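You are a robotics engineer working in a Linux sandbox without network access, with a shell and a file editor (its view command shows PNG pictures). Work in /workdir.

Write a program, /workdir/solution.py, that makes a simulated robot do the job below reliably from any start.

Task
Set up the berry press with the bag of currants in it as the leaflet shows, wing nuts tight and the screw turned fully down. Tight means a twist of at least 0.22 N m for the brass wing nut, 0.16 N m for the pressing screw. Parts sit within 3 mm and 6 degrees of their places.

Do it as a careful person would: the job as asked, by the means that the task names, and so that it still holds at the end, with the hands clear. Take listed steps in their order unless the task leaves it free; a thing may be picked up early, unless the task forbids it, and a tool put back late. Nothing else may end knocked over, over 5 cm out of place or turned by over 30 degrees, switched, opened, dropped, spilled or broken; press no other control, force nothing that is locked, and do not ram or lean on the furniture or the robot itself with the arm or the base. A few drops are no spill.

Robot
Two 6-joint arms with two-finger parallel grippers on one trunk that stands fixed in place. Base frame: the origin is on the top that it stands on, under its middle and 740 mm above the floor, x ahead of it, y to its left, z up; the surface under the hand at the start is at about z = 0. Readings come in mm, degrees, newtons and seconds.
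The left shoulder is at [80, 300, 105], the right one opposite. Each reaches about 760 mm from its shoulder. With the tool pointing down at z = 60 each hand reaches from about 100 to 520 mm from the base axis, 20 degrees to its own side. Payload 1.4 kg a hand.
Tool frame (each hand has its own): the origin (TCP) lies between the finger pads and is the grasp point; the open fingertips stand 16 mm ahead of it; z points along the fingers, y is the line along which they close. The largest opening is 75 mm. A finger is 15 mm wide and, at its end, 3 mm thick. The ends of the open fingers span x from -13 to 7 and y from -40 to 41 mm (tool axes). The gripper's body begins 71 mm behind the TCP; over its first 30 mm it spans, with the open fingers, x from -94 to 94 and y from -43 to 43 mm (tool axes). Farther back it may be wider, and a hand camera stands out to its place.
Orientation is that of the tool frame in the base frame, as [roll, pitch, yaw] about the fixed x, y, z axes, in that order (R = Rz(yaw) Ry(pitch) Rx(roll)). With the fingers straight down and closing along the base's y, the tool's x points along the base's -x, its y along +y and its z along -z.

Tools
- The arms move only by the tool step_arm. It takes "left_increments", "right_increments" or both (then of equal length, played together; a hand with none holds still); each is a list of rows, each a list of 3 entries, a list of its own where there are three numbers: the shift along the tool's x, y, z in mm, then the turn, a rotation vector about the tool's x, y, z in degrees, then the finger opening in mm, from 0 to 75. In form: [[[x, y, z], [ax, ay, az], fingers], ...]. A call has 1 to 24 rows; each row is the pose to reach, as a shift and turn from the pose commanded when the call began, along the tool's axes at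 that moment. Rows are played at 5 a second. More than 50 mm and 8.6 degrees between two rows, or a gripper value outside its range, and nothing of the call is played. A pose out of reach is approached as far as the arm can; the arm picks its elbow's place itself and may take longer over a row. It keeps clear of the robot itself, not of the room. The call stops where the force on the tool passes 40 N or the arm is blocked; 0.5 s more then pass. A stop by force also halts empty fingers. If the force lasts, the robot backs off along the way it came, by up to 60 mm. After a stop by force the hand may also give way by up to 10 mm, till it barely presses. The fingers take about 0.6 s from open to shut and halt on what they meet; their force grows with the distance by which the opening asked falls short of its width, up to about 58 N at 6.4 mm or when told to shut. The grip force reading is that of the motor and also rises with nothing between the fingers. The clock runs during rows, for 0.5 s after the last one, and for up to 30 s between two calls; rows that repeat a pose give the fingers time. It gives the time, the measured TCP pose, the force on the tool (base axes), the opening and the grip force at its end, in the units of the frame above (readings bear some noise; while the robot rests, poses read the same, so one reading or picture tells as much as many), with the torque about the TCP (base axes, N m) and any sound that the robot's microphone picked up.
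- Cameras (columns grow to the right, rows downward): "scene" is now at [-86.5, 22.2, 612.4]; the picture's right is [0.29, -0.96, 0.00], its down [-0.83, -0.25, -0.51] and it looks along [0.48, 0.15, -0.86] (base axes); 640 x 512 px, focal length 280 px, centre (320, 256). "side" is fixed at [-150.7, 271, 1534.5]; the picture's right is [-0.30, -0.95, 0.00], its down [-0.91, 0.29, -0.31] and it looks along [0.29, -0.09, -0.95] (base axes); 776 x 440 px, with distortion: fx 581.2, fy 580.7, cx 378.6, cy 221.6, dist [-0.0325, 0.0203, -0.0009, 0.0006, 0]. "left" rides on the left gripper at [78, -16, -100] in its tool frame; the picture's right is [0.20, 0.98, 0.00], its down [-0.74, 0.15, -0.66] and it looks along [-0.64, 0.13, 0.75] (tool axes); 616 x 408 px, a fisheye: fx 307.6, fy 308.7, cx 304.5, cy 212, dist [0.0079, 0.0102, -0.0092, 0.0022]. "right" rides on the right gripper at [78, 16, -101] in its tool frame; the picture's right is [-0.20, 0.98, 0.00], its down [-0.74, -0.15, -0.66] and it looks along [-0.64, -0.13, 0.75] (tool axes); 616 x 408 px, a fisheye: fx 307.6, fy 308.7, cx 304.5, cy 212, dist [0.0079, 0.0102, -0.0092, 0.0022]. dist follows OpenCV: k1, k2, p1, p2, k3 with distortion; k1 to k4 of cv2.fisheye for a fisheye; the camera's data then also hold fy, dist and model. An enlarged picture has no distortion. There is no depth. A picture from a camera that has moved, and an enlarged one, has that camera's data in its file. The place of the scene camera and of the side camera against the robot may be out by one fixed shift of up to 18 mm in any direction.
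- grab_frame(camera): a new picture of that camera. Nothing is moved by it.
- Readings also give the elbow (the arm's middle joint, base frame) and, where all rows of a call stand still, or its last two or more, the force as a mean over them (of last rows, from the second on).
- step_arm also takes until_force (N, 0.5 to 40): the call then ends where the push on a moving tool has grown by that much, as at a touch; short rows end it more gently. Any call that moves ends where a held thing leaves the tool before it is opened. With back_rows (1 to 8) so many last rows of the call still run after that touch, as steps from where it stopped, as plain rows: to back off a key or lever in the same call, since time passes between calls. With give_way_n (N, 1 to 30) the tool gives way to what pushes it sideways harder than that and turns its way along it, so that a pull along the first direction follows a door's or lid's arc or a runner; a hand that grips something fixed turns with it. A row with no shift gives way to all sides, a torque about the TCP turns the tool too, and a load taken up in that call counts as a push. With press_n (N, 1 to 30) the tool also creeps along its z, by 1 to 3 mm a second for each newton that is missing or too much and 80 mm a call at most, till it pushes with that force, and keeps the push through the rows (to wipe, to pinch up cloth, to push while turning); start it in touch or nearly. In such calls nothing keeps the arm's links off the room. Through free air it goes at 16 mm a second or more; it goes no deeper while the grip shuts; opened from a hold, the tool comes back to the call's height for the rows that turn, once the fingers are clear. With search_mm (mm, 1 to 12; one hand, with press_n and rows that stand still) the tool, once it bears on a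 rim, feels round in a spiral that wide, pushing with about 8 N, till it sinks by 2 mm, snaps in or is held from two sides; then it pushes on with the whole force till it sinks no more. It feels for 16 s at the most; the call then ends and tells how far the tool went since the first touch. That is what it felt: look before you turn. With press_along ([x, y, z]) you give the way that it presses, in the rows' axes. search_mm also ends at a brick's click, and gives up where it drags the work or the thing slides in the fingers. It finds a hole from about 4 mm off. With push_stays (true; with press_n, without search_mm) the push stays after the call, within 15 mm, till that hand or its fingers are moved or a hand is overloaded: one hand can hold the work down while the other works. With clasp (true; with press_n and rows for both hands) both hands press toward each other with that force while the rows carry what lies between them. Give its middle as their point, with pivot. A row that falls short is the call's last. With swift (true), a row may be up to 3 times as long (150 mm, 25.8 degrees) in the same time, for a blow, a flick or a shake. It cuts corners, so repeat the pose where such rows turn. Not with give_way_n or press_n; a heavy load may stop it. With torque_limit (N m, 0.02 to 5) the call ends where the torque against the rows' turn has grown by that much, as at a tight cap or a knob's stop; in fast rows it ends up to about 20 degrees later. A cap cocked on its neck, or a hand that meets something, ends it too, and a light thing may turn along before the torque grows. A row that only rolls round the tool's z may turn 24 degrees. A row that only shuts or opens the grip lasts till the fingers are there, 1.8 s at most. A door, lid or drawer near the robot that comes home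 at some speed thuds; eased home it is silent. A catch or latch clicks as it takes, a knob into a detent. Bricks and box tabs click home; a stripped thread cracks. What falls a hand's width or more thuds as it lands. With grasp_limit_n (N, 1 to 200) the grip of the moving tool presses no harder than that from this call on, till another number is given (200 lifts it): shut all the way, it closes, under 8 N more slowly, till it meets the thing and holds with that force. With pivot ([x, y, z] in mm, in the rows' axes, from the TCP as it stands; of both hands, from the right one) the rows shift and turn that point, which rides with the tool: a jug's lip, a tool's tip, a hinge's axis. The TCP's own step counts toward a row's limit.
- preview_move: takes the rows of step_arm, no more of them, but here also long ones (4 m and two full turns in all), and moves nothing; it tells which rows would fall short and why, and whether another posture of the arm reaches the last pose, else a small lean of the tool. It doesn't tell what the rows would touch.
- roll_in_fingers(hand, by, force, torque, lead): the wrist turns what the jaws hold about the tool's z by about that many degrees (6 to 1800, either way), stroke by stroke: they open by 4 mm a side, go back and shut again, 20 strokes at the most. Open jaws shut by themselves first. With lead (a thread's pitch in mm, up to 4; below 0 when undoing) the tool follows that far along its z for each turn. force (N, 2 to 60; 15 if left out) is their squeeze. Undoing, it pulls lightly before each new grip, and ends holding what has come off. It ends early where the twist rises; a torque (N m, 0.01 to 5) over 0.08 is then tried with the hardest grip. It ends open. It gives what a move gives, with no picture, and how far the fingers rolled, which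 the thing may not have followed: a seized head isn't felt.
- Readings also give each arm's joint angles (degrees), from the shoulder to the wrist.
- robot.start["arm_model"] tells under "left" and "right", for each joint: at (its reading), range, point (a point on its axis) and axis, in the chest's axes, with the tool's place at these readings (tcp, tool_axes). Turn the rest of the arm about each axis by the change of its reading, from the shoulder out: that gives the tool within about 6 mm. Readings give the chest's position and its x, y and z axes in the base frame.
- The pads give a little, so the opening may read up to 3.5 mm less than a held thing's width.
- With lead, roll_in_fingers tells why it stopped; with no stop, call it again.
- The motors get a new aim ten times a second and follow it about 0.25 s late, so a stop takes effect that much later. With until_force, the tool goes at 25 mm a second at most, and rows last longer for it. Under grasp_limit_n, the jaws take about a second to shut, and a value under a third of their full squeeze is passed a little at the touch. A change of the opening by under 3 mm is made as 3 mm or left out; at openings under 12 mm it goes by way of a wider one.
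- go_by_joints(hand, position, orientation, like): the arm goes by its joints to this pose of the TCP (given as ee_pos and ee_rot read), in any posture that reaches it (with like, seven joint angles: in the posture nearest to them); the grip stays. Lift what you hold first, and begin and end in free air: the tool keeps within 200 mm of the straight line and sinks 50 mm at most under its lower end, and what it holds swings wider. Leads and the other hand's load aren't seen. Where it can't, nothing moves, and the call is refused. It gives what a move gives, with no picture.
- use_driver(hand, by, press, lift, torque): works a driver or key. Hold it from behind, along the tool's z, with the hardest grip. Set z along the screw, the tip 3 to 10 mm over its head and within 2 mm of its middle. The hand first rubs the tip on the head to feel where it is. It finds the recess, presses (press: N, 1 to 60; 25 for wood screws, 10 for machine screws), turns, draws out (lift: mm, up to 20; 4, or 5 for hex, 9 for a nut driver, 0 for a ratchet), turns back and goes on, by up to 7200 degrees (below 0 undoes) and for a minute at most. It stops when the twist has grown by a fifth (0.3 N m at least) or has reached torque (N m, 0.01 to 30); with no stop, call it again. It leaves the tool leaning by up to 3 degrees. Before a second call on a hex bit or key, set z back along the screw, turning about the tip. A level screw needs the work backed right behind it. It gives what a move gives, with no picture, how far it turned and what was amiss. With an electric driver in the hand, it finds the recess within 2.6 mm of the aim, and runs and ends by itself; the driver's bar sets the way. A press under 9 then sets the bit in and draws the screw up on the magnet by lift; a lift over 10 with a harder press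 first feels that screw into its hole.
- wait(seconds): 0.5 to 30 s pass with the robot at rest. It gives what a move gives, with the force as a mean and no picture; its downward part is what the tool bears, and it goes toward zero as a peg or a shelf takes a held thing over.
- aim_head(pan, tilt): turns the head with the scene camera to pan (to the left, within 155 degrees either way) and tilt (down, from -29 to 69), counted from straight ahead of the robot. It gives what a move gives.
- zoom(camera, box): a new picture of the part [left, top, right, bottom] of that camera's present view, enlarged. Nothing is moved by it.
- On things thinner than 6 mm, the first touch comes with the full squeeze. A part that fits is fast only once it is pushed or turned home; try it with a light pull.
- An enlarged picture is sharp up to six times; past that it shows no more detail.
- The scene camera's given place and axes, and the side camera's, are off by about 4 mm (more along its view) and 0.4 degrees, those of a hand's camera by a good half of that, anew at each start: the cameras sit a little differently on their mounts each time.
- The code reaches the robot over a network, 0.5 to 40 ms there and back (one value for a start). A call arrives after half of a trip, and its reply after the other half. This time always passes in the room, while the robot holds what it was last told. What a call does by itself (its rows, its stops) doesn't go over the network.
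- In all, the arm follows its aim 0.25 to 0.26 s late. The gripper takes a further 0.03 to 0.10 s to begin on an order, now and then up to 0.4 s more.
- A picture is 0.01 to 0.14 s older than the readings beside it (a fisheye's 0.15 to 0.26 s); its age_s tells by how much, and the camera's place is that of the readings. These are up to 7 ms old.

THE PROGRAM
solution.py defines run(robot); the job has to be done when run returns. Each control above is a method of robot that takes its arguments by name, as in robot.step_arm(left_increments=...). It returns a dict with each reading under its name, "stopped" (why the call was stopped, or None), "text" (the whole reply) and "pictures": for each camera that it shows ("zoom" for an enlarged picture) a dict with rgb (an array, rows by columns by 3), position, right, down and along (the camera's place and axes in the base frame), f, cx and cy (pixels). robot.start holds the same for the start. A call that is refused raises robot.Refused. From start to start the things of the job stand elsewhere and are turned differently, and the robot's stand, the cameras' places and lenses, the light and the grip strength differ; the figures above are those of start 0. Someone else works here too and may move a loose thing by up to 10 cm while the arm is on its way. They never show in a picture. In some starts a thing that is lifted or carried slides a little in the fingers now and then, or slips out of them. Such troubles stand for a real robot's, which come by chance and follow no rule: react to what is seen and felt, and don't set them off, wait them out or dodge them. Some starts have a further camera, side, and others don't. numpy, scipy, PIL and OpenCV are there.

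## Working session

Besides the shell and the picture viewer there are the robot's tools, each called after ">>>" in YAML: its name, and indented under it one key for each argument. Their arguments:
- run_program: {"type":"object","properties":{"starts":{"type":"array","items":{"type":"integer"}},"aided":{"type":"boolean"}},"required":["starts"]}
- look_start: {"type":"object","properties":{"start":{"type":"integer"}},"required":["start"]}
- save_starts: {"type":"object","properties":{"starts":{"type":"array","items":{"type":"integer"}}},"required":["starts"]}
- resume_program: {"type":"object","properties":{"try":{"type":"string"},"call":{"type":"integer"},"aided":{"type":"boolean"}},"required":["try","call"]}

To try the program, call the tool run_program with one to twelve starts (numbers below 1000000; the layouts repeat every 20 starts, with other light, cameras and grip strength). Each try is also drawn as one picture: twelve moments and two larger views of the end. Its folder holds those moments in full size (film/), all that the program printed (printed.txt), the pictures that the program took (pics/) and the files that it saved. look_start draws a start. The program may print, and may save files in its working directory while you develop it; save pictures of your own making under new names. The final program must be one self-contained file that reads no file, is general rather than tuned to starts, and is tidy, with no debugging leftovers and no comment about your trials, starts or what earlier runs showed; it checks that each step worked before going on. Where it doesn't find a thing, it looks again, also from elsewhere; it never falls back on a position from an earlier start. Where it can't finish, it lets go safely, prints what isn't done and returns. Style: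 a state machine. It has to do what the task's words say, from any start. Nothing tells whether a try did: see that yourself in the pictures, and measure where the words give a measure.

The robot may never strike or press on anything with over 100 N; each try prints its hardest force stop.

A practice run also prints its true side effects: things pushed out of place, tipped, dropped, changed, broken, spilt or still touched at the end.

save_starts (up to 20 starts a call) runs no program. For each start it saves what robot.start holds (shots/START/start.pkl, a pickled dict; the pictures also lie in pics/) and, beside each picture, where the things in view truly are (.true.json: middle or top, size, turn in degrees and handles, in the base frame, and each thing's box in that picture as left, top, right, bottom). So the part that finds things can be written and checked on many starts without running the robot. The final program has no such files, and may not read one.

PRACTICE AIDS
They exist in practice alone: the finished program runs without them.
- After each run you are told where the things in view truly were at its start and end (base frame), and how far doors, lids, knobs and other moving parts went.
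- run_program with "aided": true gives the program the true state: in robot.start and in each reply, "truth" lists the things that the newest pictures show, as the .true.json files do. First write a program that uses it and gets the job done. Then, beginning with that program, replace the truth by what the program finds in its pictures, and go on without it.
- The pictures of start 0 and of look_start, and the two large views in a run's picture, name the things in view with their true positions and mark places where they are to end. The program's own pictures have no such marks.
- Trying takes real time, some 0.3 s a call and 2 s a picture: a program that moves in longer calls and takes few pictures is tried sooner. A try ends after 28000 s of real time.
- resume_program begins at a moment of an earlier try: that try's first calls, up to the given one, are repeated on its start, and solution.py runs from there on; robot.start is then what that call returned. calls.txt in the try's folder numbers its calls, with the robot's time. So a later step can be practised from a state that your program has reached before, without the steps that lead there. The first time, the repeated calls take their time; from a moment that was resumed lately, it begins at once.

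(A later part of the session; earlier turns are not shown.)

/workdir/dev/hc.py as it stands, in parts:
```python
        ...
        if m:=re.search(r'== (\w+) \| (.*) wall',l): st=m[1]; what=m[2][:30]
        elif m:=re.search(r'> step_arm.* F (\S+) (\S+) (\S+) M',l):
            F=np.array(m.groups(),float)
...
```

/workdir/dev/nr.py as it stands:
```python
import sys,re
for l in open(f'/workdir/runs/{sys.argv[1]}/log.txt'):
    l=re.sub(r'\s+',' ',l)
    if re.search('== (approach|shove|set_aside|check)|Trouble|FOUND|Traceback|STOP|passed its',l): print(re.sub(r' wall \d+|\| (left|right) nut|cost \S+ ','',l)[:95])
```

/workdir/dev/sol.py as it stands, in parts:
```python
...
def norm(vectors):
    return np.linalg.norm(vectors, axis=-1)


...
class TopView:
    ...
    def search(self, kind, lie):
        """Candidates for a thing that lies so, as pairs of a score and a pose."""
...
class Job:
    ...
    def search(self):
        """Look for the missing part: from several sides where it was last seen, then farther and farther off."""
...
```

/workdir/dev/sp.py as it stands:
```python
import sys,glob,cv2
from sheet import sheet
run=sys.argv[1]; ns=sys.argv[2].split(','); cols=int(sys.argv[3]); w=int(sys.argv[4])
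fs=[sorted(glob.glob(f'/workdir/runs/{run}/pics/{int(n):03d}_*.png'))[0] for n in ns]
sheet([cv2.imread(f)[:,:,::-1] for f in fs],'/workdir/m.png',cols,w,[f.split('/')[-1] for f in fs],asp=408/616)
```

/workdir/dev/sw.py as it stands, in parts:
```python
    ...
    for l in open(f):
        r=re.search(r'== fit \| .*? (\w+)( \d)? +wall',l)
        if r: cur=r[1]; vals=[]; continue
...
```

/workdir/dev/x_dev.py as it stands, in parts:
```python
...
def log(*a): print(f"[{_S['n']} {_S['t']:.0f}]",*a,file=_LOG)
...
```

```bash
cd /workdir/dev && W=150 ./lg 068_start158 150 161 "see . press"; python3 sp.py 068_start158 152,154,156,158,161,171 3 500; grep -n "def grid_shape" -A16 src/b_shapes.py; grep -n "def half_shape" -A22 src/b_shapes.py; grep -n "^[A-Z_, ]* = " src/b_shapes.py | head -20
```

```text
[150 195] see l half 1 OK q0.64 v0.96 inn 0.3 -0.1 -0.2 -0.0 0.0 0.0 | press 1.8 0.5 35.5 0.1 -0.2 90.7
[150 195] see l half 2 OK q0.65 v0.77 inn -0.7 -0.2 0.1 -0.2 0.4 0.0 | press 0.9 -19.3 36.1 -0.2 0.1 -89.3
[151 196] >l 2r 0.5 1.0 0.3 | 0.0 -0.2 0.2 g0 @ 320.8 96.8 128.4 F 0.3 -2.7 7.5 M 0.09 0.18 0.12 gap 6.4 52.9 
[152 196] see l half 1 OK q0.64 v0.96 inn -0.2 -0.0 0.1 0.0 -0.0 -0.1 | press 1.8 0.4 35.5 0.1 -0.2 90.7
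[152 196] see l half 2 OK q0.64 v0.76 inn -0.1 0.3 -0.0 -0.1 0.3 0.0 | press 1.3 -19.4 36.1 -0.3 0.0 -89.5
[153 198] >l 5r 10.0 14.8 -3.5 | 0.1 -0.1 0.1 g0 @ 323.0 107.8 129.3 F -1.7 -5.7 3.7 M -0.08 -0.10 0.13 gap 6.4 52.9 
[154 198] see l half 1 OK q0.66 v0.95 inn 0.0 0.2 0.2 -0.1 0.1 -0.3 | press 1.6 0.3 35.5 0.1 -0.2 90.4
[154 198] see l half 2 OK q0.64 v0.72 inn -0.3 -0.1 -0.3 -0.3 0.4 -0.1 | press 4.4 -11.6 36.1 -1.4 -1.2 -90.2
[155 200] >l 3r 6.0 4.6 -1.7 | -1.3 0.7 0.2 g0 @ 321.5 111.0 129.2 F 1.6 -5.1 5.0 M -0.13 0.26 0.05 gap 6.4 53.0 
[156 200] see l half 1 OK q0.64 v0.94 inn 0.4 0.4 0.1 -0.1 0.1 -0.3 | press 1.3 0.6 35.5 0.1 -0.2 90.1
[156 200] see l half 2 OK q0.61 v0.71 inn 0.1 -0.2 -0.3 -0.3 -0.2 0.0 | press 2.9 -8.3 36.3 -1.2 -1.1 -90.0
[157 201] >l 2r 4.2 3.2 -0.7 | -1.0 0.7 0.4 g0 @ 320.4 117.1 128.4 F 1.1 -5.1 5.3 M -0.08 0.33 0.06 gap 6.4 53.1 
[158 201] see l half 1 OK q0.66 v0.90 inn 0.1 0.3 0.1 -0.0 0.1 0.0 | press 1.2 0.6 35.6 0.1 -0.2 90.2
[158 201] see l half 2 OK q0.60 v0.60 inn -0.0 -0.3 -0.1 -0.1 -0.5 -0.1 | press 1.7 0.8 36.4 0.1 0.0 -89.8
[158 201] == release | right half half 2 wall 231
[159 202] >l 1r 0.0 0.0 0.0 g22 @ 322.0 124.4 126.8 F -1.8 -2.7 1.0 M -0.03 -0.03 0.04 gap 22.6 0.8 
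[160 204] >l 5r -4.1 7.2 -38.8 | -2.1 0.7 0.5 g22 @ 317.0 138.7 163.5 F 0.9 -0.9 -0.3 M -0.07 -0.03 0.01 gap 22.4 0.1 
[160 204] == check | right half half 2 wall 236
[161 204] see l half 1 OK q0.67 v0.81 inn 5.6 0.7 0.0 -0.1 0.0 -2.7 | press -0.7 6.2 35.6 0.1 -0.2 87.4
[161 204] see l half 2 OK q0.68 v0.70 inn 10.2 -5.6 0.6 0.1 0.0 -3.8 | press 0.7 1.9 36.8 0.1 -0.1 -93.2
[161 204] == plan | front pin half 2 wall 237
[161 204] == approach | left half half 1 left lean 16 w6.4 cost 1.5 final True wall 238
82:POST_SPACING, POST_TOP, POST_SHOULDER = 100, 176.2, 143.9
83:TRAY_FLOOR, RECESS_FLOOR = 35.2, 29.6
84:LUG_SPACING, TOP_LUG, STAVE = 71.7, 79.2, 22.26
85:GRID_HEIGHT, HALF_HEIGHT, PIN_SHAFT, YOKE_EYE, YOKE_HUB = 16, 90, 62.6, 14, 18
86:HOLDER_TOP, HOLDER_FLOOR = 40, 6
87:PIN_HOLES, SCREW_HOLE = shift([28, -28], -38, HOLDER_FLOOR), shift(0, 29, HOLDER_FLOOR)
88:BAR_HEIGHT = 77.1
177:COLOURS = ("green", "purple", "brass", "dark", "steel", "pale")
221:KINDS = {
238:MAST = Shape([tube(0, 50, 0, 15), hull([(x - z * 0.29, y, z) for x in (-28, 28) for y in (-28, 28) for z in (0, 480)])])
239:TRUNK = Shape([tube(0, 46, 0, 350)])
240:PARTS = ("half 1", "half 2", "bag", "disc", "yoke", "grid", "screw", "nut 1", "nut 2", "pin 1", "pin 2")
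241:THINGS = ("press", "holder", *PARTS)Traceback (most recent call last):
  File "/workdir/dev/sp.py", line 4, in <module>
    fs=[sorted(glob.glob(f'/workdir/runs/{run}/pics/{int(n):03d}_*.png'))[0] for n in ns]
        ~~~~~~~~~~~~~~~~~~~~~~~~~~~~~~~~~~~~~~~~~~~~~~~~~~~~~~~~~~~~~~~~~^^^
IndexError: list index out of range
```

View /workdir/m.png

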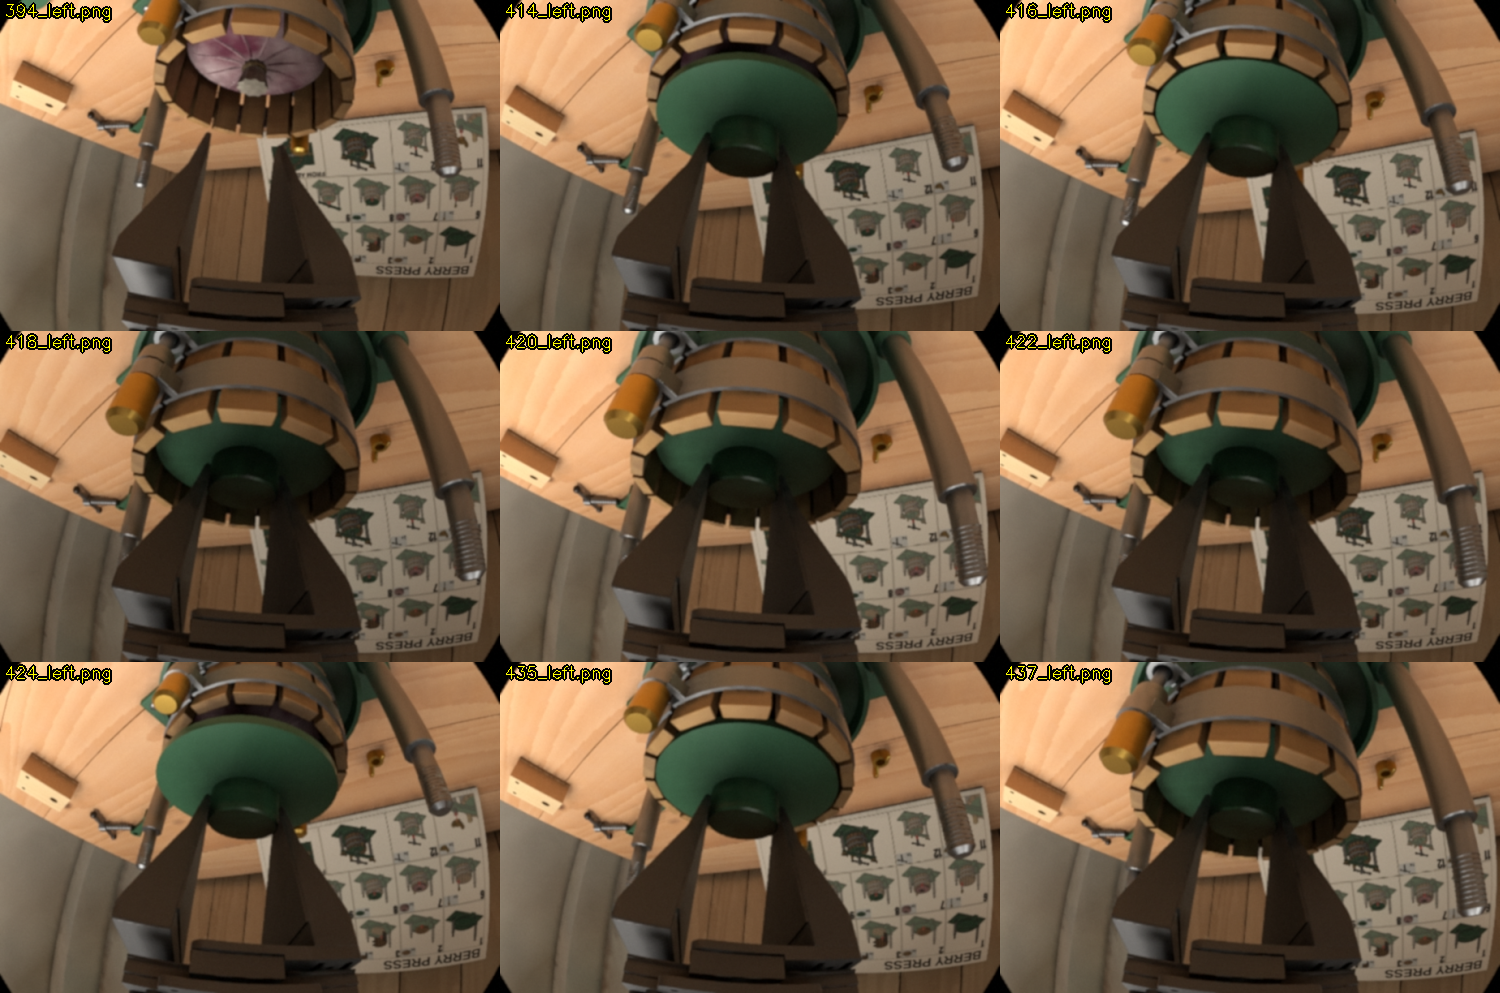

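```bash
cd /workdir/dev && python3 nr.py 068_start156 | cut -c1-80 | head -50; n=$(grep -n "== fit | right half" ../runs/068_start156/log.txt | head -1 | cut -d: -f1); sed -n "$n,$((n+62))p" ../runs/068_start156/log.txt | sed 's/> step_arm />/; s/  */ /g; s/ | on [a-z]* [-0-9. ]*|/ |/; s/inn [-0-9. ]*|/|/; s/ M .*gap/ gap/' | grep -v "see . press" | cut -c1-120
```

```text
[55 82] == approach | grid grid left lean 16 w56.7 final True 
[80 112] == check | grid grid 
[81 112] == approach | left half half 1 left lean 24 w6.4 final True 
[102 137] == check | left half half 1 
[105 145] == approach | right half half 2 right lean 40 w6.4 final True 
[145 188] !! Trouble the half does not go into its place 
[147 190] == set_aside | right half half 2 
[155 200] == approach | left half half 1 right lean 24 w6.4 final True 
[166 212] !! Trouble the half does not go into its place 
[171 217] == check | left half half 1 
[172 217] == approach | left half half 1 right lean 24 w6.4 final True 
[185 229] !! Trouble the half does not go into its place 
[190 233] == check | left half half 1 
[191 233] == approach | right half half 2 right lean 32 w6.4 final True 
[213 258] !! Trouble the half does not go into its place 
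[222 268] !! Trouble the half does not go into its place 
[224 270] == set_aside | right half half 2 
[234 289] == approach | right half half 2 left lean 32 w6.4 final True 
[264 323] == check | right half half 2 
[265 323] == approach | right half half 2 left lean 32 w6.4 final True 
[291 344] == check | right half half 2 
[292 344] == approach | right half half 2 left lean 32 w6.4 final True 
[318 363] == check | right half half 2 
[321 372] == approach | front pin pin 1 right lean 24 w14.8 final True 
[334 388] == set_aside | front pin pin 1 
[346 410] discover s pin 1 218.6 197.4 0.0 FOUND 201.4 158.1 2.0 tilt 84 1s 
[353 424] == approach | front pin pin 2 left lean -16 w14.8 final True 
[368 440] == set_aside | front pin pin 2 
[376 451] == approach | front pin pin 1 left lean -32 w14.8 final True 
[391 468] == set_aside | front pin pin 1 
[392 471] !! Trouble the left arm was stopped: stopped in row 13 (left hand): th
[396 479] discover l pin 1 239.5 158.0 0.0 FOUND 395.3 134.3 6.1 tilt 86 1s 
[404 495] == approach | front pin pin 2 left lean -16 w14.8 final True 
[415 512] == set_aside | front pin pin 2 
[424 531] == approach | front pin pin 1 right lean -32 w14.8 final True 
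[437 553] == set_aside | front pin pin 1 
[449 577] discover l pin 1 222.4 48.2 0.0 FOUND 218.1 44.8 6.1 tilt 86 1s 
[455 589] == approach | front pin pin 1 left lean 48 w14.8 final True 
[466 608] == set_aside | front pin pin 1 
[473 618] == approach | front pin pin 1 left lean 48 w14.8 final True 
[486 632] == set_aside | front pin pin 1 
[496 654] == approach | front pin pin 2 right lean 16 w14.8 final False 
[515 676] == approach | front pin pin 2 right lean 16 w14.8 final False 
[532 695] == approach | front pin pin 2 right lean 16 w14.8 final False 
[551 716] == approach | front pin pin 2 right lean 16 w14.8 final False 
[568 735] == approach | front pin pin 2 right lean 16 w14.8 final False 
[585 754] == approach | front pin pin 2 right lean 16 w14.8 final False 
[602 773] == approach | front pin pin 2 right lean 16 w14.8 final False 
[619 793] == approach | front pin pin 2 right lean 16 w14.8 final False 
[635 811] == approach | front pin pin 2 right lean 16 w14.8 final False 
[120 168] == fit | right half half 2 wall 171
[121 170] >r 6r -7.9 -0.1 24.7 | -10.0 -1.9 -8.6 g0 @ 355.3 -133.4 193.2 F 1.9 2.5 1.1 gap 6.0 59.9 
[122 170] see r half 1 OK q0.63 v0.26 | press 1.9 0.8 35.5 -0.0 -0.3 112.2
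[122 170] see r half 2 OK q0.66 v0.66 | press 4.3 -20.5 95.5 -0.9 0.2 -76.9
[123 171] >r 2r -0.9 0.9 -0.6 | -0.3 -0.4 0.2 g0 @ 355.6 -132.5 193.4 F 1.2 1.0 -1.7 gap 6.0 60.4 
[124 171] see r half 1 OK q0.63 v0.25 | press 2.1 1.0 35.5 -0.1 -0.3 112.0
[124 171] see r half 2 OK q0.64 v0.66 | press 5.3 -19.4 95.9 -0.3 0.0 -76.5
[125 173] >r 7r 22.2 0.4 21.8 | 0.1 -0.2 0.2 g0 @ 357.3 -129.1 165.4 F 1.5 0.9 3.0 gap 6.0 59.5 
[126 173] see r half 1 OK q0.57 v0.46 | press 3.0 0.9 35.8 0.1 -0.1 112.5
[126 173] see r half 2 OK q0.66 v0.65 | press 10.1 -15.1 69.4 1.7 -0.3 -76.7
[127 174] >r 2r 1.8 -1.5 0.8 | 0.6 1.1 -0.8 g0 @ 359.4 -129.0 165.3 F -2.9 -3.1 -1.0 gap 6.0 60.2 
[128 174] see r half 1 OK q0.55 v0.49 | press 3.7 1.0 35.9 0.2 -0.1 112.0
[128 174] see r half 2 OK q0.66 v0.66 | press 11.3 -14.6 68.9 1.5 -0.1 -76.7
[129 176] >r 2r 2.4 -2.0 -0.5 | 0.8 0.7 -0.6 g0 @ 358.8 -129.4 165.2 F -1.7 -1.2 1.5 gap 6.0 59.9 
[130 176] see r half 1 OK q0.58 v0.49 | press 4.3 1.3 36.0 0.3 -0.0 112.3
[130 176] see r half 2 OK q0.65 v0.66 | press 10.9 -14.7 69.1 1.8 0.0 -76.6
[131 177] >r 2r 1.2 -1.1 0.1 | 0.8 0.9 -0.9 g0 @ 359.2 -129.4 165.3 F -2.8 -2.9 -1.0 gap 6.0 59.5 
[132 177] see r half 1 OK q0.57 v0.53 | press 5.0 1.7 36.2 0.4 0.1 112.5
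[132 177] see r half 2 OK q0.66 v0.67 | press 11.3 -14.8 69.3 1.9 -0.2 -76.6
[133 178] >r 2r 0.9 -0.7 0.6 | 0.8 1.1 -0.9 g0 @ 359.5 -129.5 164.9 F -2.1 -1.4 1.5 gap 6.0 59.7 
[134 178] see r half 1 OK q0.56 v0.53 | press 5.8 2.4 36.3 0.6 0.3 112.4
[134 178] see r half 2 OK q0.64 v0.68 | press 12.0 -15.1 68.8 2.2 -0.6 -76.5
[135 179] >r 2r 0.0 -0.3 0.5 | 0.9 1.5 -0.7 g0 @ 359.8 -129.6 165.0 F -3.6 -1.0 0.3 gap 6.0 59.8 
[136 179] see r half 1 OK q0.55 v0.56 | press 6.2 2.7 36.4 0.7 0.4 112.4
[136 179] see r half 2 OK q0.64 v0.70 | press 12.7 -15.2 68.3 2.4 -1.2 -76.5
[137 181] >r 2r -0.6 -0.4 0.4 | 0.7 2.1 -0.6 g0 @ 360.0 -129.3 164.6 F -4.5 -2.1 -1.1 gap 6.0 59.9 
[138 181] see r half 1 OK q0.57 v0.57 | press 6.8 3.2 36.5 0.8 0.5 112.1
[138 181] see r half 2 OK q0.64 v0.71 | press 12.9 -15.3 67.2 2.4 -1.7 -76.1
[139 182] >r 2r -0.8 -0.4 -0.1 | 0.9 2.6 -0.2 g0 @ 361.0 -129.3 165.1 F -3.7 -1.3 0.4 gap 6.0 60.1 
[140 182] see r half 1 OK q0.56 v0.59 | press 7.0 3.5 36.6 1.0 0.6 112.0
[140 182] see r half 2 OK q0.66 v0.73 | press 13.7 -15.2 67.0 2.8 -2.3 -76.0
[141 183] >r 2r -1.5 -0.6 0.1 | 0.8 3.3 -0.1 g0 @ 361.0 -129.1 165.2 F -2.6 -0.1 -0.5 gap 6.0 60.3 
[142 183] see r half 1 OK q0.57 v0.61 | press 7.1 3.6 36.7 1.1 0.8 111.8
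[142 183] see r half 2 OK q0.68 v0.72 | press 13.8 -15.0 66.5 2.9 -2.7 -76.2
[143 185] >r 2r -1.6 -0.8 -0.2 | 0.7 3.7 -0.1 g0 @ 362.3 -129.2 166.0 F -4.1 -0.7 -0.4 gap 6.0 59.7 
[144 185] see r half 1 OK q0.56 v0.64 | press 7.4 4.0 36.8 1.2 0.8 111.4
[144 185] see r half 2 OK q0.67 v0.74 | press 14.0 -15.5 66.5 2.7 -2.6 -76.4
[145 188] >r 12r 4.2 -2.5 -48.7 | 3.5 -12.0 12.5 g0 @ 330.2 -133.1 201.7 F -2.4 -2.8 -4.9 gap 6.0 59.9 
[145 188] !! Trouble the half does not go into its place
[145 188] == recover | right half half 2 wall 202
[146 188] see r half 1 OK q0.67 v0.33 | press -0.3 0.1 36.8 1.2 0.8 113.1
[146 188] see r half 2 OK q0.69 v0.69 | press 10.1 -29.4 102.3 7.0 -13.5 -88.8
[147 190] >r 4r -10.2 -0.1 -11.0 | 0.0 0.0 0.0 g0 @ 330.0 -130.6 216.9 F 0.7 0.4 -2.1 gap 6.0 59.9 
[147 190] == set_aside | right half half 2 wall 205
[147 190] == carry | right half half 2 wall 205
[148 195] >r 21r 181.1 174.0 -53.0 | -50.9 10.2 -73.2 g0 @ 210.9 73.5 128.0 F -1.3 -4.6 -4.2 gap 6.0 60.2 
[149 195] see r half 2 OK q0.71 v0.68 | at 152.2 100.8 23.2
[149 195] == set_down | right half half 2 wall 210
[150 197] >r 6r 9.7 0.4 20.5 | 0.0 0.0 0.0 g0 until_force=16 @ 210.6 73.0 107.4 F -0.2 -0.5 1.2 gap 6.0 59.7 
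[151 197] see r half 2 OK q0.70 v0.69 | at 152.2 99.5 2.5
```

```bash
cd /workdir/dev && W=150 ./lg 068_start156 90 105 "see . press|see . grid" | sed 's/inn [-0-9. ]*|/|/; s/ M .*gap/ gap/'; echo; W=150 ./lg 068_start156 160 190 "see . press|see . grid|plan" | sed 's/inn [-0-9. ]*|/|/; s/ M .*gap/ gap/' | awk 'NR<22 || /check|release/ || NR>48'; ls ../runs/068_start156/pics | awk -F_ '$1>95 && $1<108' | grep png
```

```text
[90 124] see l half 1 OK q0.71 v0.58 | at 330.9 249.0 23.1
[90 124] == carry | left half half 1 wall 130
[91 129] >l 17r -78.7 -296.7 -14.3 | 12.7 -0.1 26.7 g0 @ 375.3 5.0 167.6 F -4.3 2.9 -5.2 gap 6.2 59.9 
[92 129] see l half 1 OK q0.74 v0.58 | press -1.7 8.8 68.9 -0.4 -0.4 89.8
[92 129] == fit | left half half 1 wall 135
[93 130] >l 5r 4.2 -3.0 19.8 | 0.2 0.3 -0.2 g0 @ 376.2 -0.8 148.2 F -1.7 2.5 -2.1 gap 6.2 59.8 
[94 130] see l half 1 OK q0.74 v0.58 | press -0.1 5.5 49.2 0.6 -0.6 89.8
[95 132] >l 2r -0.1 -1.2 0.5 | 0.4 -0.3 -0.2 g0 @ 376.6 -1.3 146.4 F 2.5 -3.0 0.6 gap 6.2 60.4 
[96 132] see l half 1 OK q0.71 v0.59 | press -0.2 4.1 47.3 0.4 -0.3 89.9
[97 133] >l 3r 2.8 -2.3 11.0 | 0.2 -0.1 -0.2 g0 @ 377.7 -5.0 135.4 F 1.7 -0.7 -0.7 gap 6.2 60.0 
[98 133] see l half 1 OK q0.72 v0.58 | press 1.6 -0.1 36.7 -0.1 -0.3 90.0
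[99 134] >l 2r 0.4 -0.1 -0.1 | 0.1 0.1 -0.0 g0 @ 377.6 -5.0 135.4 F 2.0 -1.9 0.4 gap 6.2 59.6 
[100 134] see l half 1 OK q0.71 v0.58 | press 1.5 -0.1 36.7 -0.1 -0.3 90.1
[100 134] == release | left half half 1 wall 143
[101 135] >l 1r 0.0 0.0 -0.0 g22 @ 378.3 -5.4 136.3 F -1.6 0.8 -0.8 gap 22.4 0.0 
[102 137] >l 5r -10.3 -0.2 -39.2 | 0.2 -0.1 0.0 g22 @ 373.9 -1.5 174.9 F 1.0 -2.3 -0.3 gap 22.4 0.0 
[102 137] == check | left half half 1 wall 144
[103 137] see l half 1 OK q0.73 v0.45 | press 1.5 0.3 36.0 -0.2 -0.3 90.0
[103 137] == plan | right half half 1 wall 145
[104 143] >l 24r 630.5 460.6 -316.7 | -67.1 -8.3 -109.1 g22 @ 40.5 769.3 178.9 F 0.3 -1.9 -1.5 gap 22.4 0.0 
[105 145] >l 7r 43.8 260.2 -39.1 | -19.6 -2.9 -23.5 g22 @ -217.1 689.0 182.6 F -2.3 3.6 2.2 gap 22.4 0.1 
[105 145] == approach | right half half 2 right lean 40 w6.4 cost 3.2 final True wall 150

[160 206] >r 5r 2.1 -0.0 18.6 | 0.2 -0.2 0.1 g22 @ 305.7 -29.6 135.9 F -2.6 -2.5 -1.5 gap 22.8 0.1 
[161 206] see r half 1 NO q0.39 v0.78 | press 0.2 -0.0 36.8 1.0 0.7 113.1
[162 207] >r 3r 0.0 0.0 0.0 g0 grasp_limit_n=60 @ 306.5 -29.5 135.2 F 0.2 0.5 0.3 gap 6.0 59.9 
[163 207] see r half 1 NO q0.35 v0.69 | press 1.1 -0.6 36.7 1.0 0.7 113.1
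[163 207] == fit | left half half 1 wall 227
[164 210] >r 6r -21.9 0.8 8.7 | 10.3 -1.9 20.7 g0 @ 319.0 -10.0 136.1 F -0.3 -0.6 0.2 gap 6.0 59.9 
[165 210] see r half 1 NO q0.40 v0.78 | press 0.1 1.2 37.8 0.4 0.0 90.3
[166 212] >r 8r 19.0 -10.5 -7.4 | -10.0 1.7 -20.6 g0 @ 308.4 -27.1 135.2 F 2.5 3.2 2.8 gap 6.0 60.1 
[166 212] !! Trouble the half does not go into its place
[166 212] == recover | left half half 1 wall 233
[167 212] see r half 1 NO q0.37 v0.77 | press 3.5 2.4 37.0 0.6 0.0 112.3
[168 212] see r half 1 NO q0.36 v0.78 | press 4.2 3.4 37.1 0.6 -0.5 112.3
[168 212] == release | left half half 1 wall 236
[169 214] >r 2r -2.9 -0.0 1.1 | 0.6 -0.7 0.5 g0 @ 308.1 -26.2 135.1 F -4.2 -2.8 0.7 gap 6.0 60.3 
[170 215] >r 1r 0.0 -0.0 0.0 g22 @ 308.1 -25.9 134.6 F -1.4 -1.3 -1.8 gap 22.0 0.2 
[171 217] >r 5r -7.0 0.1 -38.5 | 0.1 -0.1 0.2 g22 @ 303.8 -32.0 171.5 F -0.5 -0.3 -2.1 gap 22.0 0.0 
[171 217] == check | left half half 1 wall 239
[172 217] see r half 1 OK q0.45 v0.80 | press 1.7 2.7 37.7 -0.2 0.7 112.1
[172 217] == approach | left half half 1 right lean 24 w6.4 cost 1.2 final True wall 241
[173 219] >r 2r 0.5 1.6 -3.3 | 0.8 1.0 -0.3 g22 @ 302.2 -32.4 176.1 F -0.6 -3.0 -2.0 gap 22.0 0.0 
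[174 219] see r half 1 OK q0.49 v0.81 | press 1.7 2.9 37.5 -0.2 0.7 111.9
[187 229] == release | left half half 1 wall 257
[190 233] == check | left half half 1 wall 260
096_left.png
099_left.png
101_left.png
103_left.png
107_left.png
```

```bash
cd /workdir/dev && W=170 ./lg 068_start156 119 122 | grep -v "^.... ....>"; sed -n 1,175p src/g_eyes.py; cp ../runs/068_start156/ov/0120_half1_*.jpg /workdir/m.jpg
```

```text
[119 168] >r 2r 5.5 -1.5 10.8 | 0.1 2.1 0.8 g0 @ 334.4 -127.6 206.3 F 2.2 4.7 1.6 M -0.06 0.02 -0.01 gap 6.0 59.8 
[120 168] see r press OK q0.87 v0.13 inn 1.4 0.6 -1.1 0.2 -0.8 -0.2 | at 350.7 -47.7 0.0
[120 168] see r half 1 OK q0.63 v0.21 inn -1.9 11.7 0.6 0.1 -0.7 22.8 | press 1.2 0.8 35.8 -0.0 -0.4 112.3
[120 168] see r half 2 OK q0.66 v0.65 inn -3.3 -3.4 -0.7 -1.8 0.4 -0.1 | press -10.6 -15.3 106.3 -2.8 2.5 -90.1
[120 168] == fit | right half half 2 wall 171
[121 170] >r 6r -7.9 -0.1 24.7 | -10.0 -1.9 -8.6 g0 @ 355.3 -133.4 193.2 F 1.9 2.5 1.1 M -0.08 0.05 0.00 gap 6.0 59.9 
[122 170] see r press OK q0.89 v0.12 inn -0.2 0.8 0.1 0.1 -0.3 -0.4 | at 350.7 -47.7 0.0
[122 170] see r half 1 OK q0.63 v0.26 inn 0.5 -2.2 -1.2 -0.3 0.1 -0.7 | press 1.9 0.8 35.5 -0.0 -0.3 112.2
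[122 170] see r half 2 OK q0.66 v0.66 inn 0.0 0.8 -0.2 0.1 -0.1 -0.0 | press 4.3 -20.5 95.5 -0.9 0.2 -76.9


# ---------------------------------------------------------------------------------- seeing

GOOD_MATCH, FAIR_MATCH, SURE_MATCH, CONVINCING = 0.42, 0.5, 0.55, 0.68
LIKELY, LEAST_TINT = 0.3, 0.25
HEAD_PLAY, LUG_PLAY = 3, (1.2, 1.2, 1.8, 1.8)
LEANING = np.array([3, 3, 3, 6, 6, 6])
LEDGES = (0, 10, 40, 105, 127)
TILES = tuple((x, y) for y in range(600, -601, -300) for x in (190, 490))
BEHIND_PRESS = (165, 100, 0)
SWEEP = ((450, 180), (480, 450), (330, 680), (100, 600), (270, 440), (170, 70))


def model_noise(shape, pose):
    """The covariance of a body's twist that the flaws of its model leave, most along the line of sight."""
    sight = shape.centre - inv(pose)[:3, 3]
    noise = np.diag([0.2 ** 2] * 3 + [np.degrees(0.15 / shape.radius) ** 2] * 3)
    noise[:3, :3] += np.outer(sight, sight) * (0.15 / shape.radius) ** 2
    lever = np.eye(6)
    lever[:3, 3:] = np.radians(np.cross(np.eye(3), shape.centre))
    return lever @ noise @ lever.T


def on_top(spread, turned):
    """The sigmas of a thing that can slide on what it stands on."""
    return np.array([spread, spread, 0, 0, 0, turned])


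@dataclass
class Guess:
    """Where a picture suggests that a thing lies: flat on the table, or leaning on something."""
    score: float
    pose: np.ndarray
    picture: Picture
    leaning: bool = False
    quality: float = 0


def best_of(guesses, count, possible, least=LIKELY):
    """So many of the guesses with the highest scores, among those whose poses are possible."""
    ranked = sorted((guess for guess in guesses if guess.score > least), key=lambda guess: -guess.score)
    return list(itertools.islice((guess for guess in ranked if possible(guess.pose)), count))


class Eyes:
    """Finds and measures things in pictures, and tells the belief."""

    def __init__(self, rig):
        self.rig, self.belief = rig, rig.belief
        self.doubtful = set()

    def cover(self, picture, but=()):
        """A test for points, in the camera's axes, that the robot or a thing hides."""
        eye = inv(self.belief.eye(picture))
        bodies = [(kind_of(name).shape, eye @ self.belief.pose(name)) for name in self.belief.places if name not in but]
        bodies += [(gripper_shape(round(self.rig.gap[hand])), eye @ self.belief.pose(hand)) for hand in SIDE]
        bodies.append((MAST, eye))
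        centres, radii = [], []
        for hand in SIDE:
            points, sizes = balls_at(hand, 0, self.belief.frames(hand))
            thick = sizes > (40 if hand == picture.camera else 14.5)
            centres.append(apply(eye, points[thick]))
            radii.append(sizes[thick])
        return lambda points: hidden(points, bodies) | behind_balls(points, np.vstack(centres), np.concatenate(radii))

    def match(self, picture, name):
        """The best fit of a thing near where it is expected, with what the filter needs to use it."""
        pose, slopes = self.belief.linearise(
            lambda state: inv(self.belief.eye(picture, state)) @ self.belief.pose(name, state))
        shape = kind_of(name).shape
        noise = model_noise(shape, pose)
        covariance = slopes @ self.belief.covariance @ slopes.T + noise
        found = Fit(picture, shape, pose, covariance, self.cover(picture, [name])).best()
        if found and name == "disc" and self.only_rim(self.belief.eye(picture) @ found.pose):
            found = None
        if found and not kind_of(name).period:
            found.information[5] = found.information[:, 5] = 0
        return found, pose, slopes, noise

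    def only_rim(self, pose):
        """Whether a fit takes the basket's rim for the edge of the disc, which can't lie flat in the mouth."""
        if "press" not in self.belief.places or self.belief.places["disc"].parent in SIDE:
            return False
        pose = inv(self.belief.pose("press")) @ pose
        return abs(pose[2, 3] - TRAY_FLOOR - HALF_HEIGHT) < 12 and norm(pose[:2, 3]) < 10 and tilt_of(pose) < 6

    def tints(self, picture, name, pose=None):
        """How much a thing shows of each of its colours, the most telling first; NaN if too little of it is in view."""
        kind = kind_of(name)
        pose = inv(self.belief.eye(picture)) @ self.belief.pose(name) if pose is None else pose
        surface = kind.shape.cloud(kind.shape.radius / 16)
        points, colours = apply(pose, surface), kind.colours(surface)
        pixels = picture.project(points)
        seen = picture.shows(pixels) & ~self.cover(picture, [name])(points) & ~hidden(points, [(kind.shape, pose)])
        columns, rows = pixels[seen].round().astype(int).T
        shares = [picture.colours[colour, rows, columns][colours[seen] == colour] for colour in np.unique(colours)]
        return [share.mean() for share in shares if len(share) >= 12] or [np.nan] if kind.colour else [1]

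    def in_view(self, picture, name):
        """The share of a thing's edges that a picture should show."""
        pose = inv(self.belief.eye(picture)) @ self.belief.pose(name)
        fit = Fit(picture, kind_of(name).shape, pose, np.zeros((6, 6)), self.cover(picture, [name]))
        return len(fit.expected[0]) / fit.edge_count

    def credit(self, picture, name, found):
        """How well a fit bears a thing out: by its edges, by how much of it is in view, and by its colours."""
        tints = self.tints(picture, name, found.pose) if found else [0]
        if tints[0] > LEAST_TINT:
            flaws = 0.6 * max(0.6 - found.in_view, 0) + 0.06 * (tints[-1] < LEAST_TINT)
            return found.quality / kind_of(name).clarity - flaws
        return 0

    def absorb(self, found, pose, slopes, noise):
        noise = noise + np.linalg.inv(found.information + 1e-4 * np.eye(6))
        self.belief.observe(slopes, untwist(inv(pose) @ found.pose), noise)

    def measure(self, picture, name, doubt=None, least=GOOD_MATCH):
        """Refine a thing's place from a picture. With doubt, it may have moved that much. Says if it was seen."""
        before = self.belief.covariance.copy()
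        if doubt is not None:
            self.belief.loosen(name, doubt)
        match = self.match(picture, name)
        if match[0] is None or match[0].quality < least * kind_of(name).clarity:
            self.belief.covariance = before
            return False
        self.absorb(*match)
        return True

    def lugs_round(self, name):
        """For a pin that is down in the basket's lugs, each half and the point of its lugs."""
        poses = {half: self.belief.relative(name, half) for half in self.belief.places if half.startswith("half")}
        return {half: (0, np.copysign(LUG_SPACING, pose[1, 3])) for half, pose in poses.items()
                if name.startswith("pin") and tilt_of(pose) < 15
                and (abs(abs(pose[:3, 3]) - (0, LUG_SPACING, TOP_LUG - PIN_SHAFT)) < (8, 8, 14)).all()}

    def follow(self, picture, name, doubt, most):
        """Measure a thing that has moved little, as a rule, but may have moved more.

        Of a pin in its lugs little more than the head is in view, so the lugs help to tell where it stands.
        """
        if lugs := self.lugs_round(name):
            self.belief.loosen(name, np.divide(most, 3))
            for half, point in lugs.items():
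                self.belief.tie(name, half, point, LUG_PLAY)
            return self.measure(picture, name)
        clarity = kind_of(name).clarity
        before, matches = self.belief.covariance.copy(), []
        for sigmas, handicap, in_view in ((np.zeros(6) if doubt is None else doubt, 0, 0), (most, 0.06, 0.15)):
            self.belief.loosen(name, sigmas)
            match = self.match(picture, name)
            quality = match[0].quality - handicap if match[0] and match[0].in_view > in_view else 0
            matches.append((quality, sigmas, match))
            self.belief.covariance = before.copy()
            if quality > 0.62 * clarity:
                break
        quality, sigmas, match = max(matches, key=lambda entry: entry[0])
        if quality < GOOD_MATCH * clarity:
            return False
        self.belief.loosen(name, sigmas)
        self.absorb(*match)
        return True

    def mistaken(self, picture, name, fallen=False):
        """Turn a thing to that one of its likenesses which the picture bears out best. Says if it was wrong."""
        kind, place, before = kind_of(name), self.belief.places[name], self.belief.covariance.copy()
        remainder, turns = place.remainder, list(turn(Z, kind.likenesses))
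        if fallen and kind is KINDS["half"]:
            turns.append(shift(z=HALF_HEIGHT) @ turn(X, 180))
        self.belief.loosen(name, on_top(1.5, 6))

        def quality(other):
            place.remainder = remainder @ other
            found = self.match(picture, name)[0]
            return found.quality - 0.02 * (other is not HERE) if found else 0
```

View /workdir/m.jpg

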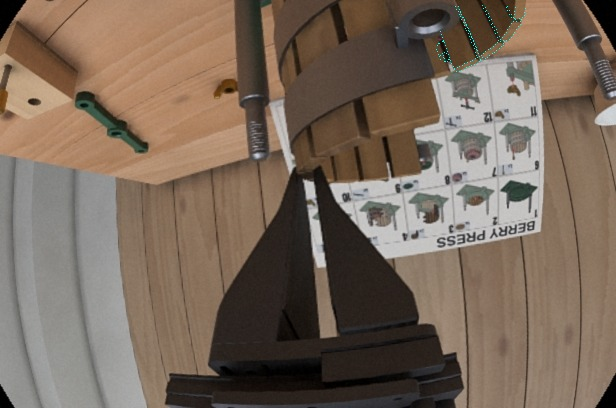

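```bash
cd /workdir/dev && cat > t81.py <<'E'
import glob,re,numpy as np,collections
J=collections.defaultdict(list); al=[]
for f in sorted(glob.glob('/workdir/runs/0[456]*/log.txt')):
    last=None; rel=None; F=None
    for l in open(f):
        m=re.search(r'> step_arm (\w) (\d+)r .* g(\d+).*@ (\S+) (\S+) (\S+) F (\S+) (\S+) (\S+)',l)
        if m:
            p=np.array(list(map(float,m.groups()[3:6])))
            if rel and int(m.group(3))>0: J[rel].append((np.linalg.norm((p-last)[:2]),F[2],f.split('/')[-2]+l.split()[0])); rel=None
            last=p; F=list(map(float,m.groups()[6:9]))
        m=re.search(r'== release \| (.*?) (half|pin|nut|bag|disc|yoke|screw|grid)\b( \d)? wall',l)
        if m: rel=m.group(1)
        m=re.search(r'see \w (half \d) OK q(\S+) v(\S+) inn (?:\S+ ){5}(\S+) \| on press',l)
        if m and abs(float(m.group(4)))>8: al.append((f.split('/')[-2],l.split()[0],*m.groups()))
for k,v in J.items():
    a=np.array([x[0] for x in v]); print(k,len(a),np.percentile(a,[50,90,98,100]).round(1),[(x[2][4:],round(x[0],1),x[1]) for x in sorted(v)[-3:]])
print(al)
E
python3 t81.py; sed -n 175,186p src/g_eyes.py; sed -n '/^KINDS/,/^}/p' src/b_shapes.py
```

```text
[('068_start156', '[120', 'half 1', '0.63', '0.21', '22.8'), ('068_start156', '[223', 'half 1', '0.76', '0.52', '-15.9')]
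            return found.quality - 0.02 * (other is not HERE) if found else 0

        best = max([HERE, *turns], key=quality) if turns else HERE
        place.remainder = remainder @ best
        if best is HERE:
            self.belief.covariance = before
        else:
            self.measure(picture, name)
        return best is not HERE

    def glance(self, name, doubt=None):
        """Measure a thing in a close-up of the scene camera."""
KINDS = {
    "press": Kind(Shape(press_solids()), "green", 360, likenesses=(180,)),
    "grid": Kind(Shape(grid_solids()), None, 180, likenesses=(30, 60, 90, 120, 150), most_tilt=90),
    "half": Kind(Shape(half_solids()), "dark", 360, (HERE, turn(Y, 90), turn(Y, -90), turn(X, 180)),
                 likenesses=tuple(STAVE * k for k in (-3, -2, -1, 1, 2, 3))),
    "pin": Kind(Shape(pin_solids()), "steel", 0, (turn(X, 86.4),), head=PIN_SHAFT),
    "bag": Kind(Shape(bag_solids()), "purple", 0, (HERE, turn(X, 90)), squeeze=20, clarity=0.8),
    "disc": Kind(Shape(disc_solids()), "green", 0),
    "yoke": Kind(Shape(yoke_solids()), "green", 180),
    "nut": Kind(Shape(nut_solids()), "brass", 180,
                (HERE, turn(X, 38), *turn(X, 90) @ turn(Z, [0, -20, 20]), *turn(X, [130, 180]))),
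    "screw": Kind(Shape(screw_solids()), "steel", 180, (turn(X, 85.6),), clarity=0.85),
    "holder": Kind(Shape(holder_solids()), None, 360, likenesses=(180,)),
    "foot": Kind(Shape(foot_solids()), "steel", 180),
    "leaflet": Kind(Shape(leaflet_solids()), "pale", 360),
    "basin": Kind(Shape([lathe([(0, 0), (58, 0), (80, 20), (95, 50), (105, 86), (0, 86)], sides=40)]), "pale", 0),
}
```

```bash
cd /workdir/dev && sed -i "s|m=re.search(r'> step_arm (\\\\w) (\\\\d+)r .\* g(\\\\d+).\*@|m=re.search(r'> +step_arm (\\\\w) (\\\\d+)r .*? g(\\\\d+) .*@|" t81.py; grep -m2 "step_arm" ../runs/068_start158/log.txt | cut -c1-200; grep -m1 "== release" ../runs/068_start158/log.txt; python3 - <<'E'
t=open('t81.py').read()
import re
t=re.sub(r"m=re.search\(r'> .*", lambda m: r"m=re.search(r'> step_arm (\\w) (\\d+)r .*? g(\\d+) .*@ (\\S+) (\\S+) (\\S+) F (\\S+) (\\S+) (\\S+)',l)".replace('\\\\','\\'), t, 1)
t=t.replace(r"\b( \d)? wall",r"( \d)? +wall")
open('t81.py','w').write(t)
E
python3 t81.py 2>&1 | tail -14
```

```text
[1 5]   > step_arm l 24r 611.1 398.3 -45.3 | -43.1 -22.9 -118.8 g75  @ -213.9 692.7 182.2 F 0.0 1.8 1.0 M -0.06 -0.02 -0.05 gap 75.0 0.2  
[2 6]   > step_arm l 1r 0.0 0.0 0.0 | 0.0 0.0 -0.0 g75  @ -214.2 692.5 182.0 F -0.1 -0.3 0.7 M 0.00 -0.01 -0.06 gap 75.0 0.0  
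[73 110] == release | grid grid  wall 117
grid 62 [0.4 1.1 4.1 5.1] [('start105[77', np.float64(1.9), 2.4), ('start88[85', np.float64(4.7), 2.2), ('start106[78', np.float64(5.1), 1.4)]
left half 108 [0.7 1.8 2.6 2.9] [('start81[93', np.float64(2.6), -0.2), ('start115[124', np.float64(2.8), -0.2), ('start115[107', np.float64(2.9), -0.9)]
right half 129 [0.8 1.9 6.6 9.1] [('start96[169', np.float64(6.7), 0.2), ('start158[159', np.float64(7.5), 5.3), ('start85[175', np.float64(9.1), 3.6)]
front pin 113 [0.5 2.1 3.2 4. ] [('start160[329', np.float64(3.2), -3.7), ('start100[230', np.float64(3.6), -3.0), ('start114[417', np.float64(4.0), 0.7)]
back pin 67 [0.9 2.4 5.8 8.7] [('start77[351', np.float64(5.5), 4.5), ('start157[318', np.float64(6.0), -1.2), ('start77[314', np.float64(8.7), 0.6)]
bag 66 [2.7 3.8 4.6 4.8] [('start85[369', np.float64(4.4), -1.2), ('start99[262', np.float64(4.8), -2.3), ('start79[270', np.float64(4.8), -4.1)]
disc 65 [2.  5.2 6.4 7.5] [('start76[364', np.float64(6.0), -4.4), ('start152[317', np.float64(6.6), -4.5), ('start110[334', np.float64(7.5), -2.6)]
yoke 83 [ 4.3  8.7 10.9 11.6] [('start120[367', np.float64(10.8), -7.2), ('start118[393', np.float64(10.9), -0.5), ('start80[327', np.float64(11.6), -2.0)]
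left nut 65 [0.4 1.1 1.5 2. ] [('start115[335', np.float64(1.5), -1.7), ('start78[421', np.float64(1.5), 3.4), ('start122[541', np.float64(2.0), 1.2)]
right nut 86 [0.5 1.1 1.4 1.7] [('start115[534', np.float64(1.4), 2.1), ('start122[879', np.float64(1.4), -0.9), ('start87[545', np.float64(1.7), 1.9)]
screw 93 [1.2 2.3 3.5 6.5] [('start118[773', np.float64(3.3), -2.4), ('start90[731', np.float64(4.3), -1.0), ('start108[742', np.float64(6.5), 0.4)]
[('068_start156', '[120', 'half 1', '0.63', '0.21', '22.8'), ('068_start156', '[223', 'half 1', '0.76', '0.52', '-15.9')]<stdin>:3: DeprecationWarning: 'count' is passed as positional argument
```

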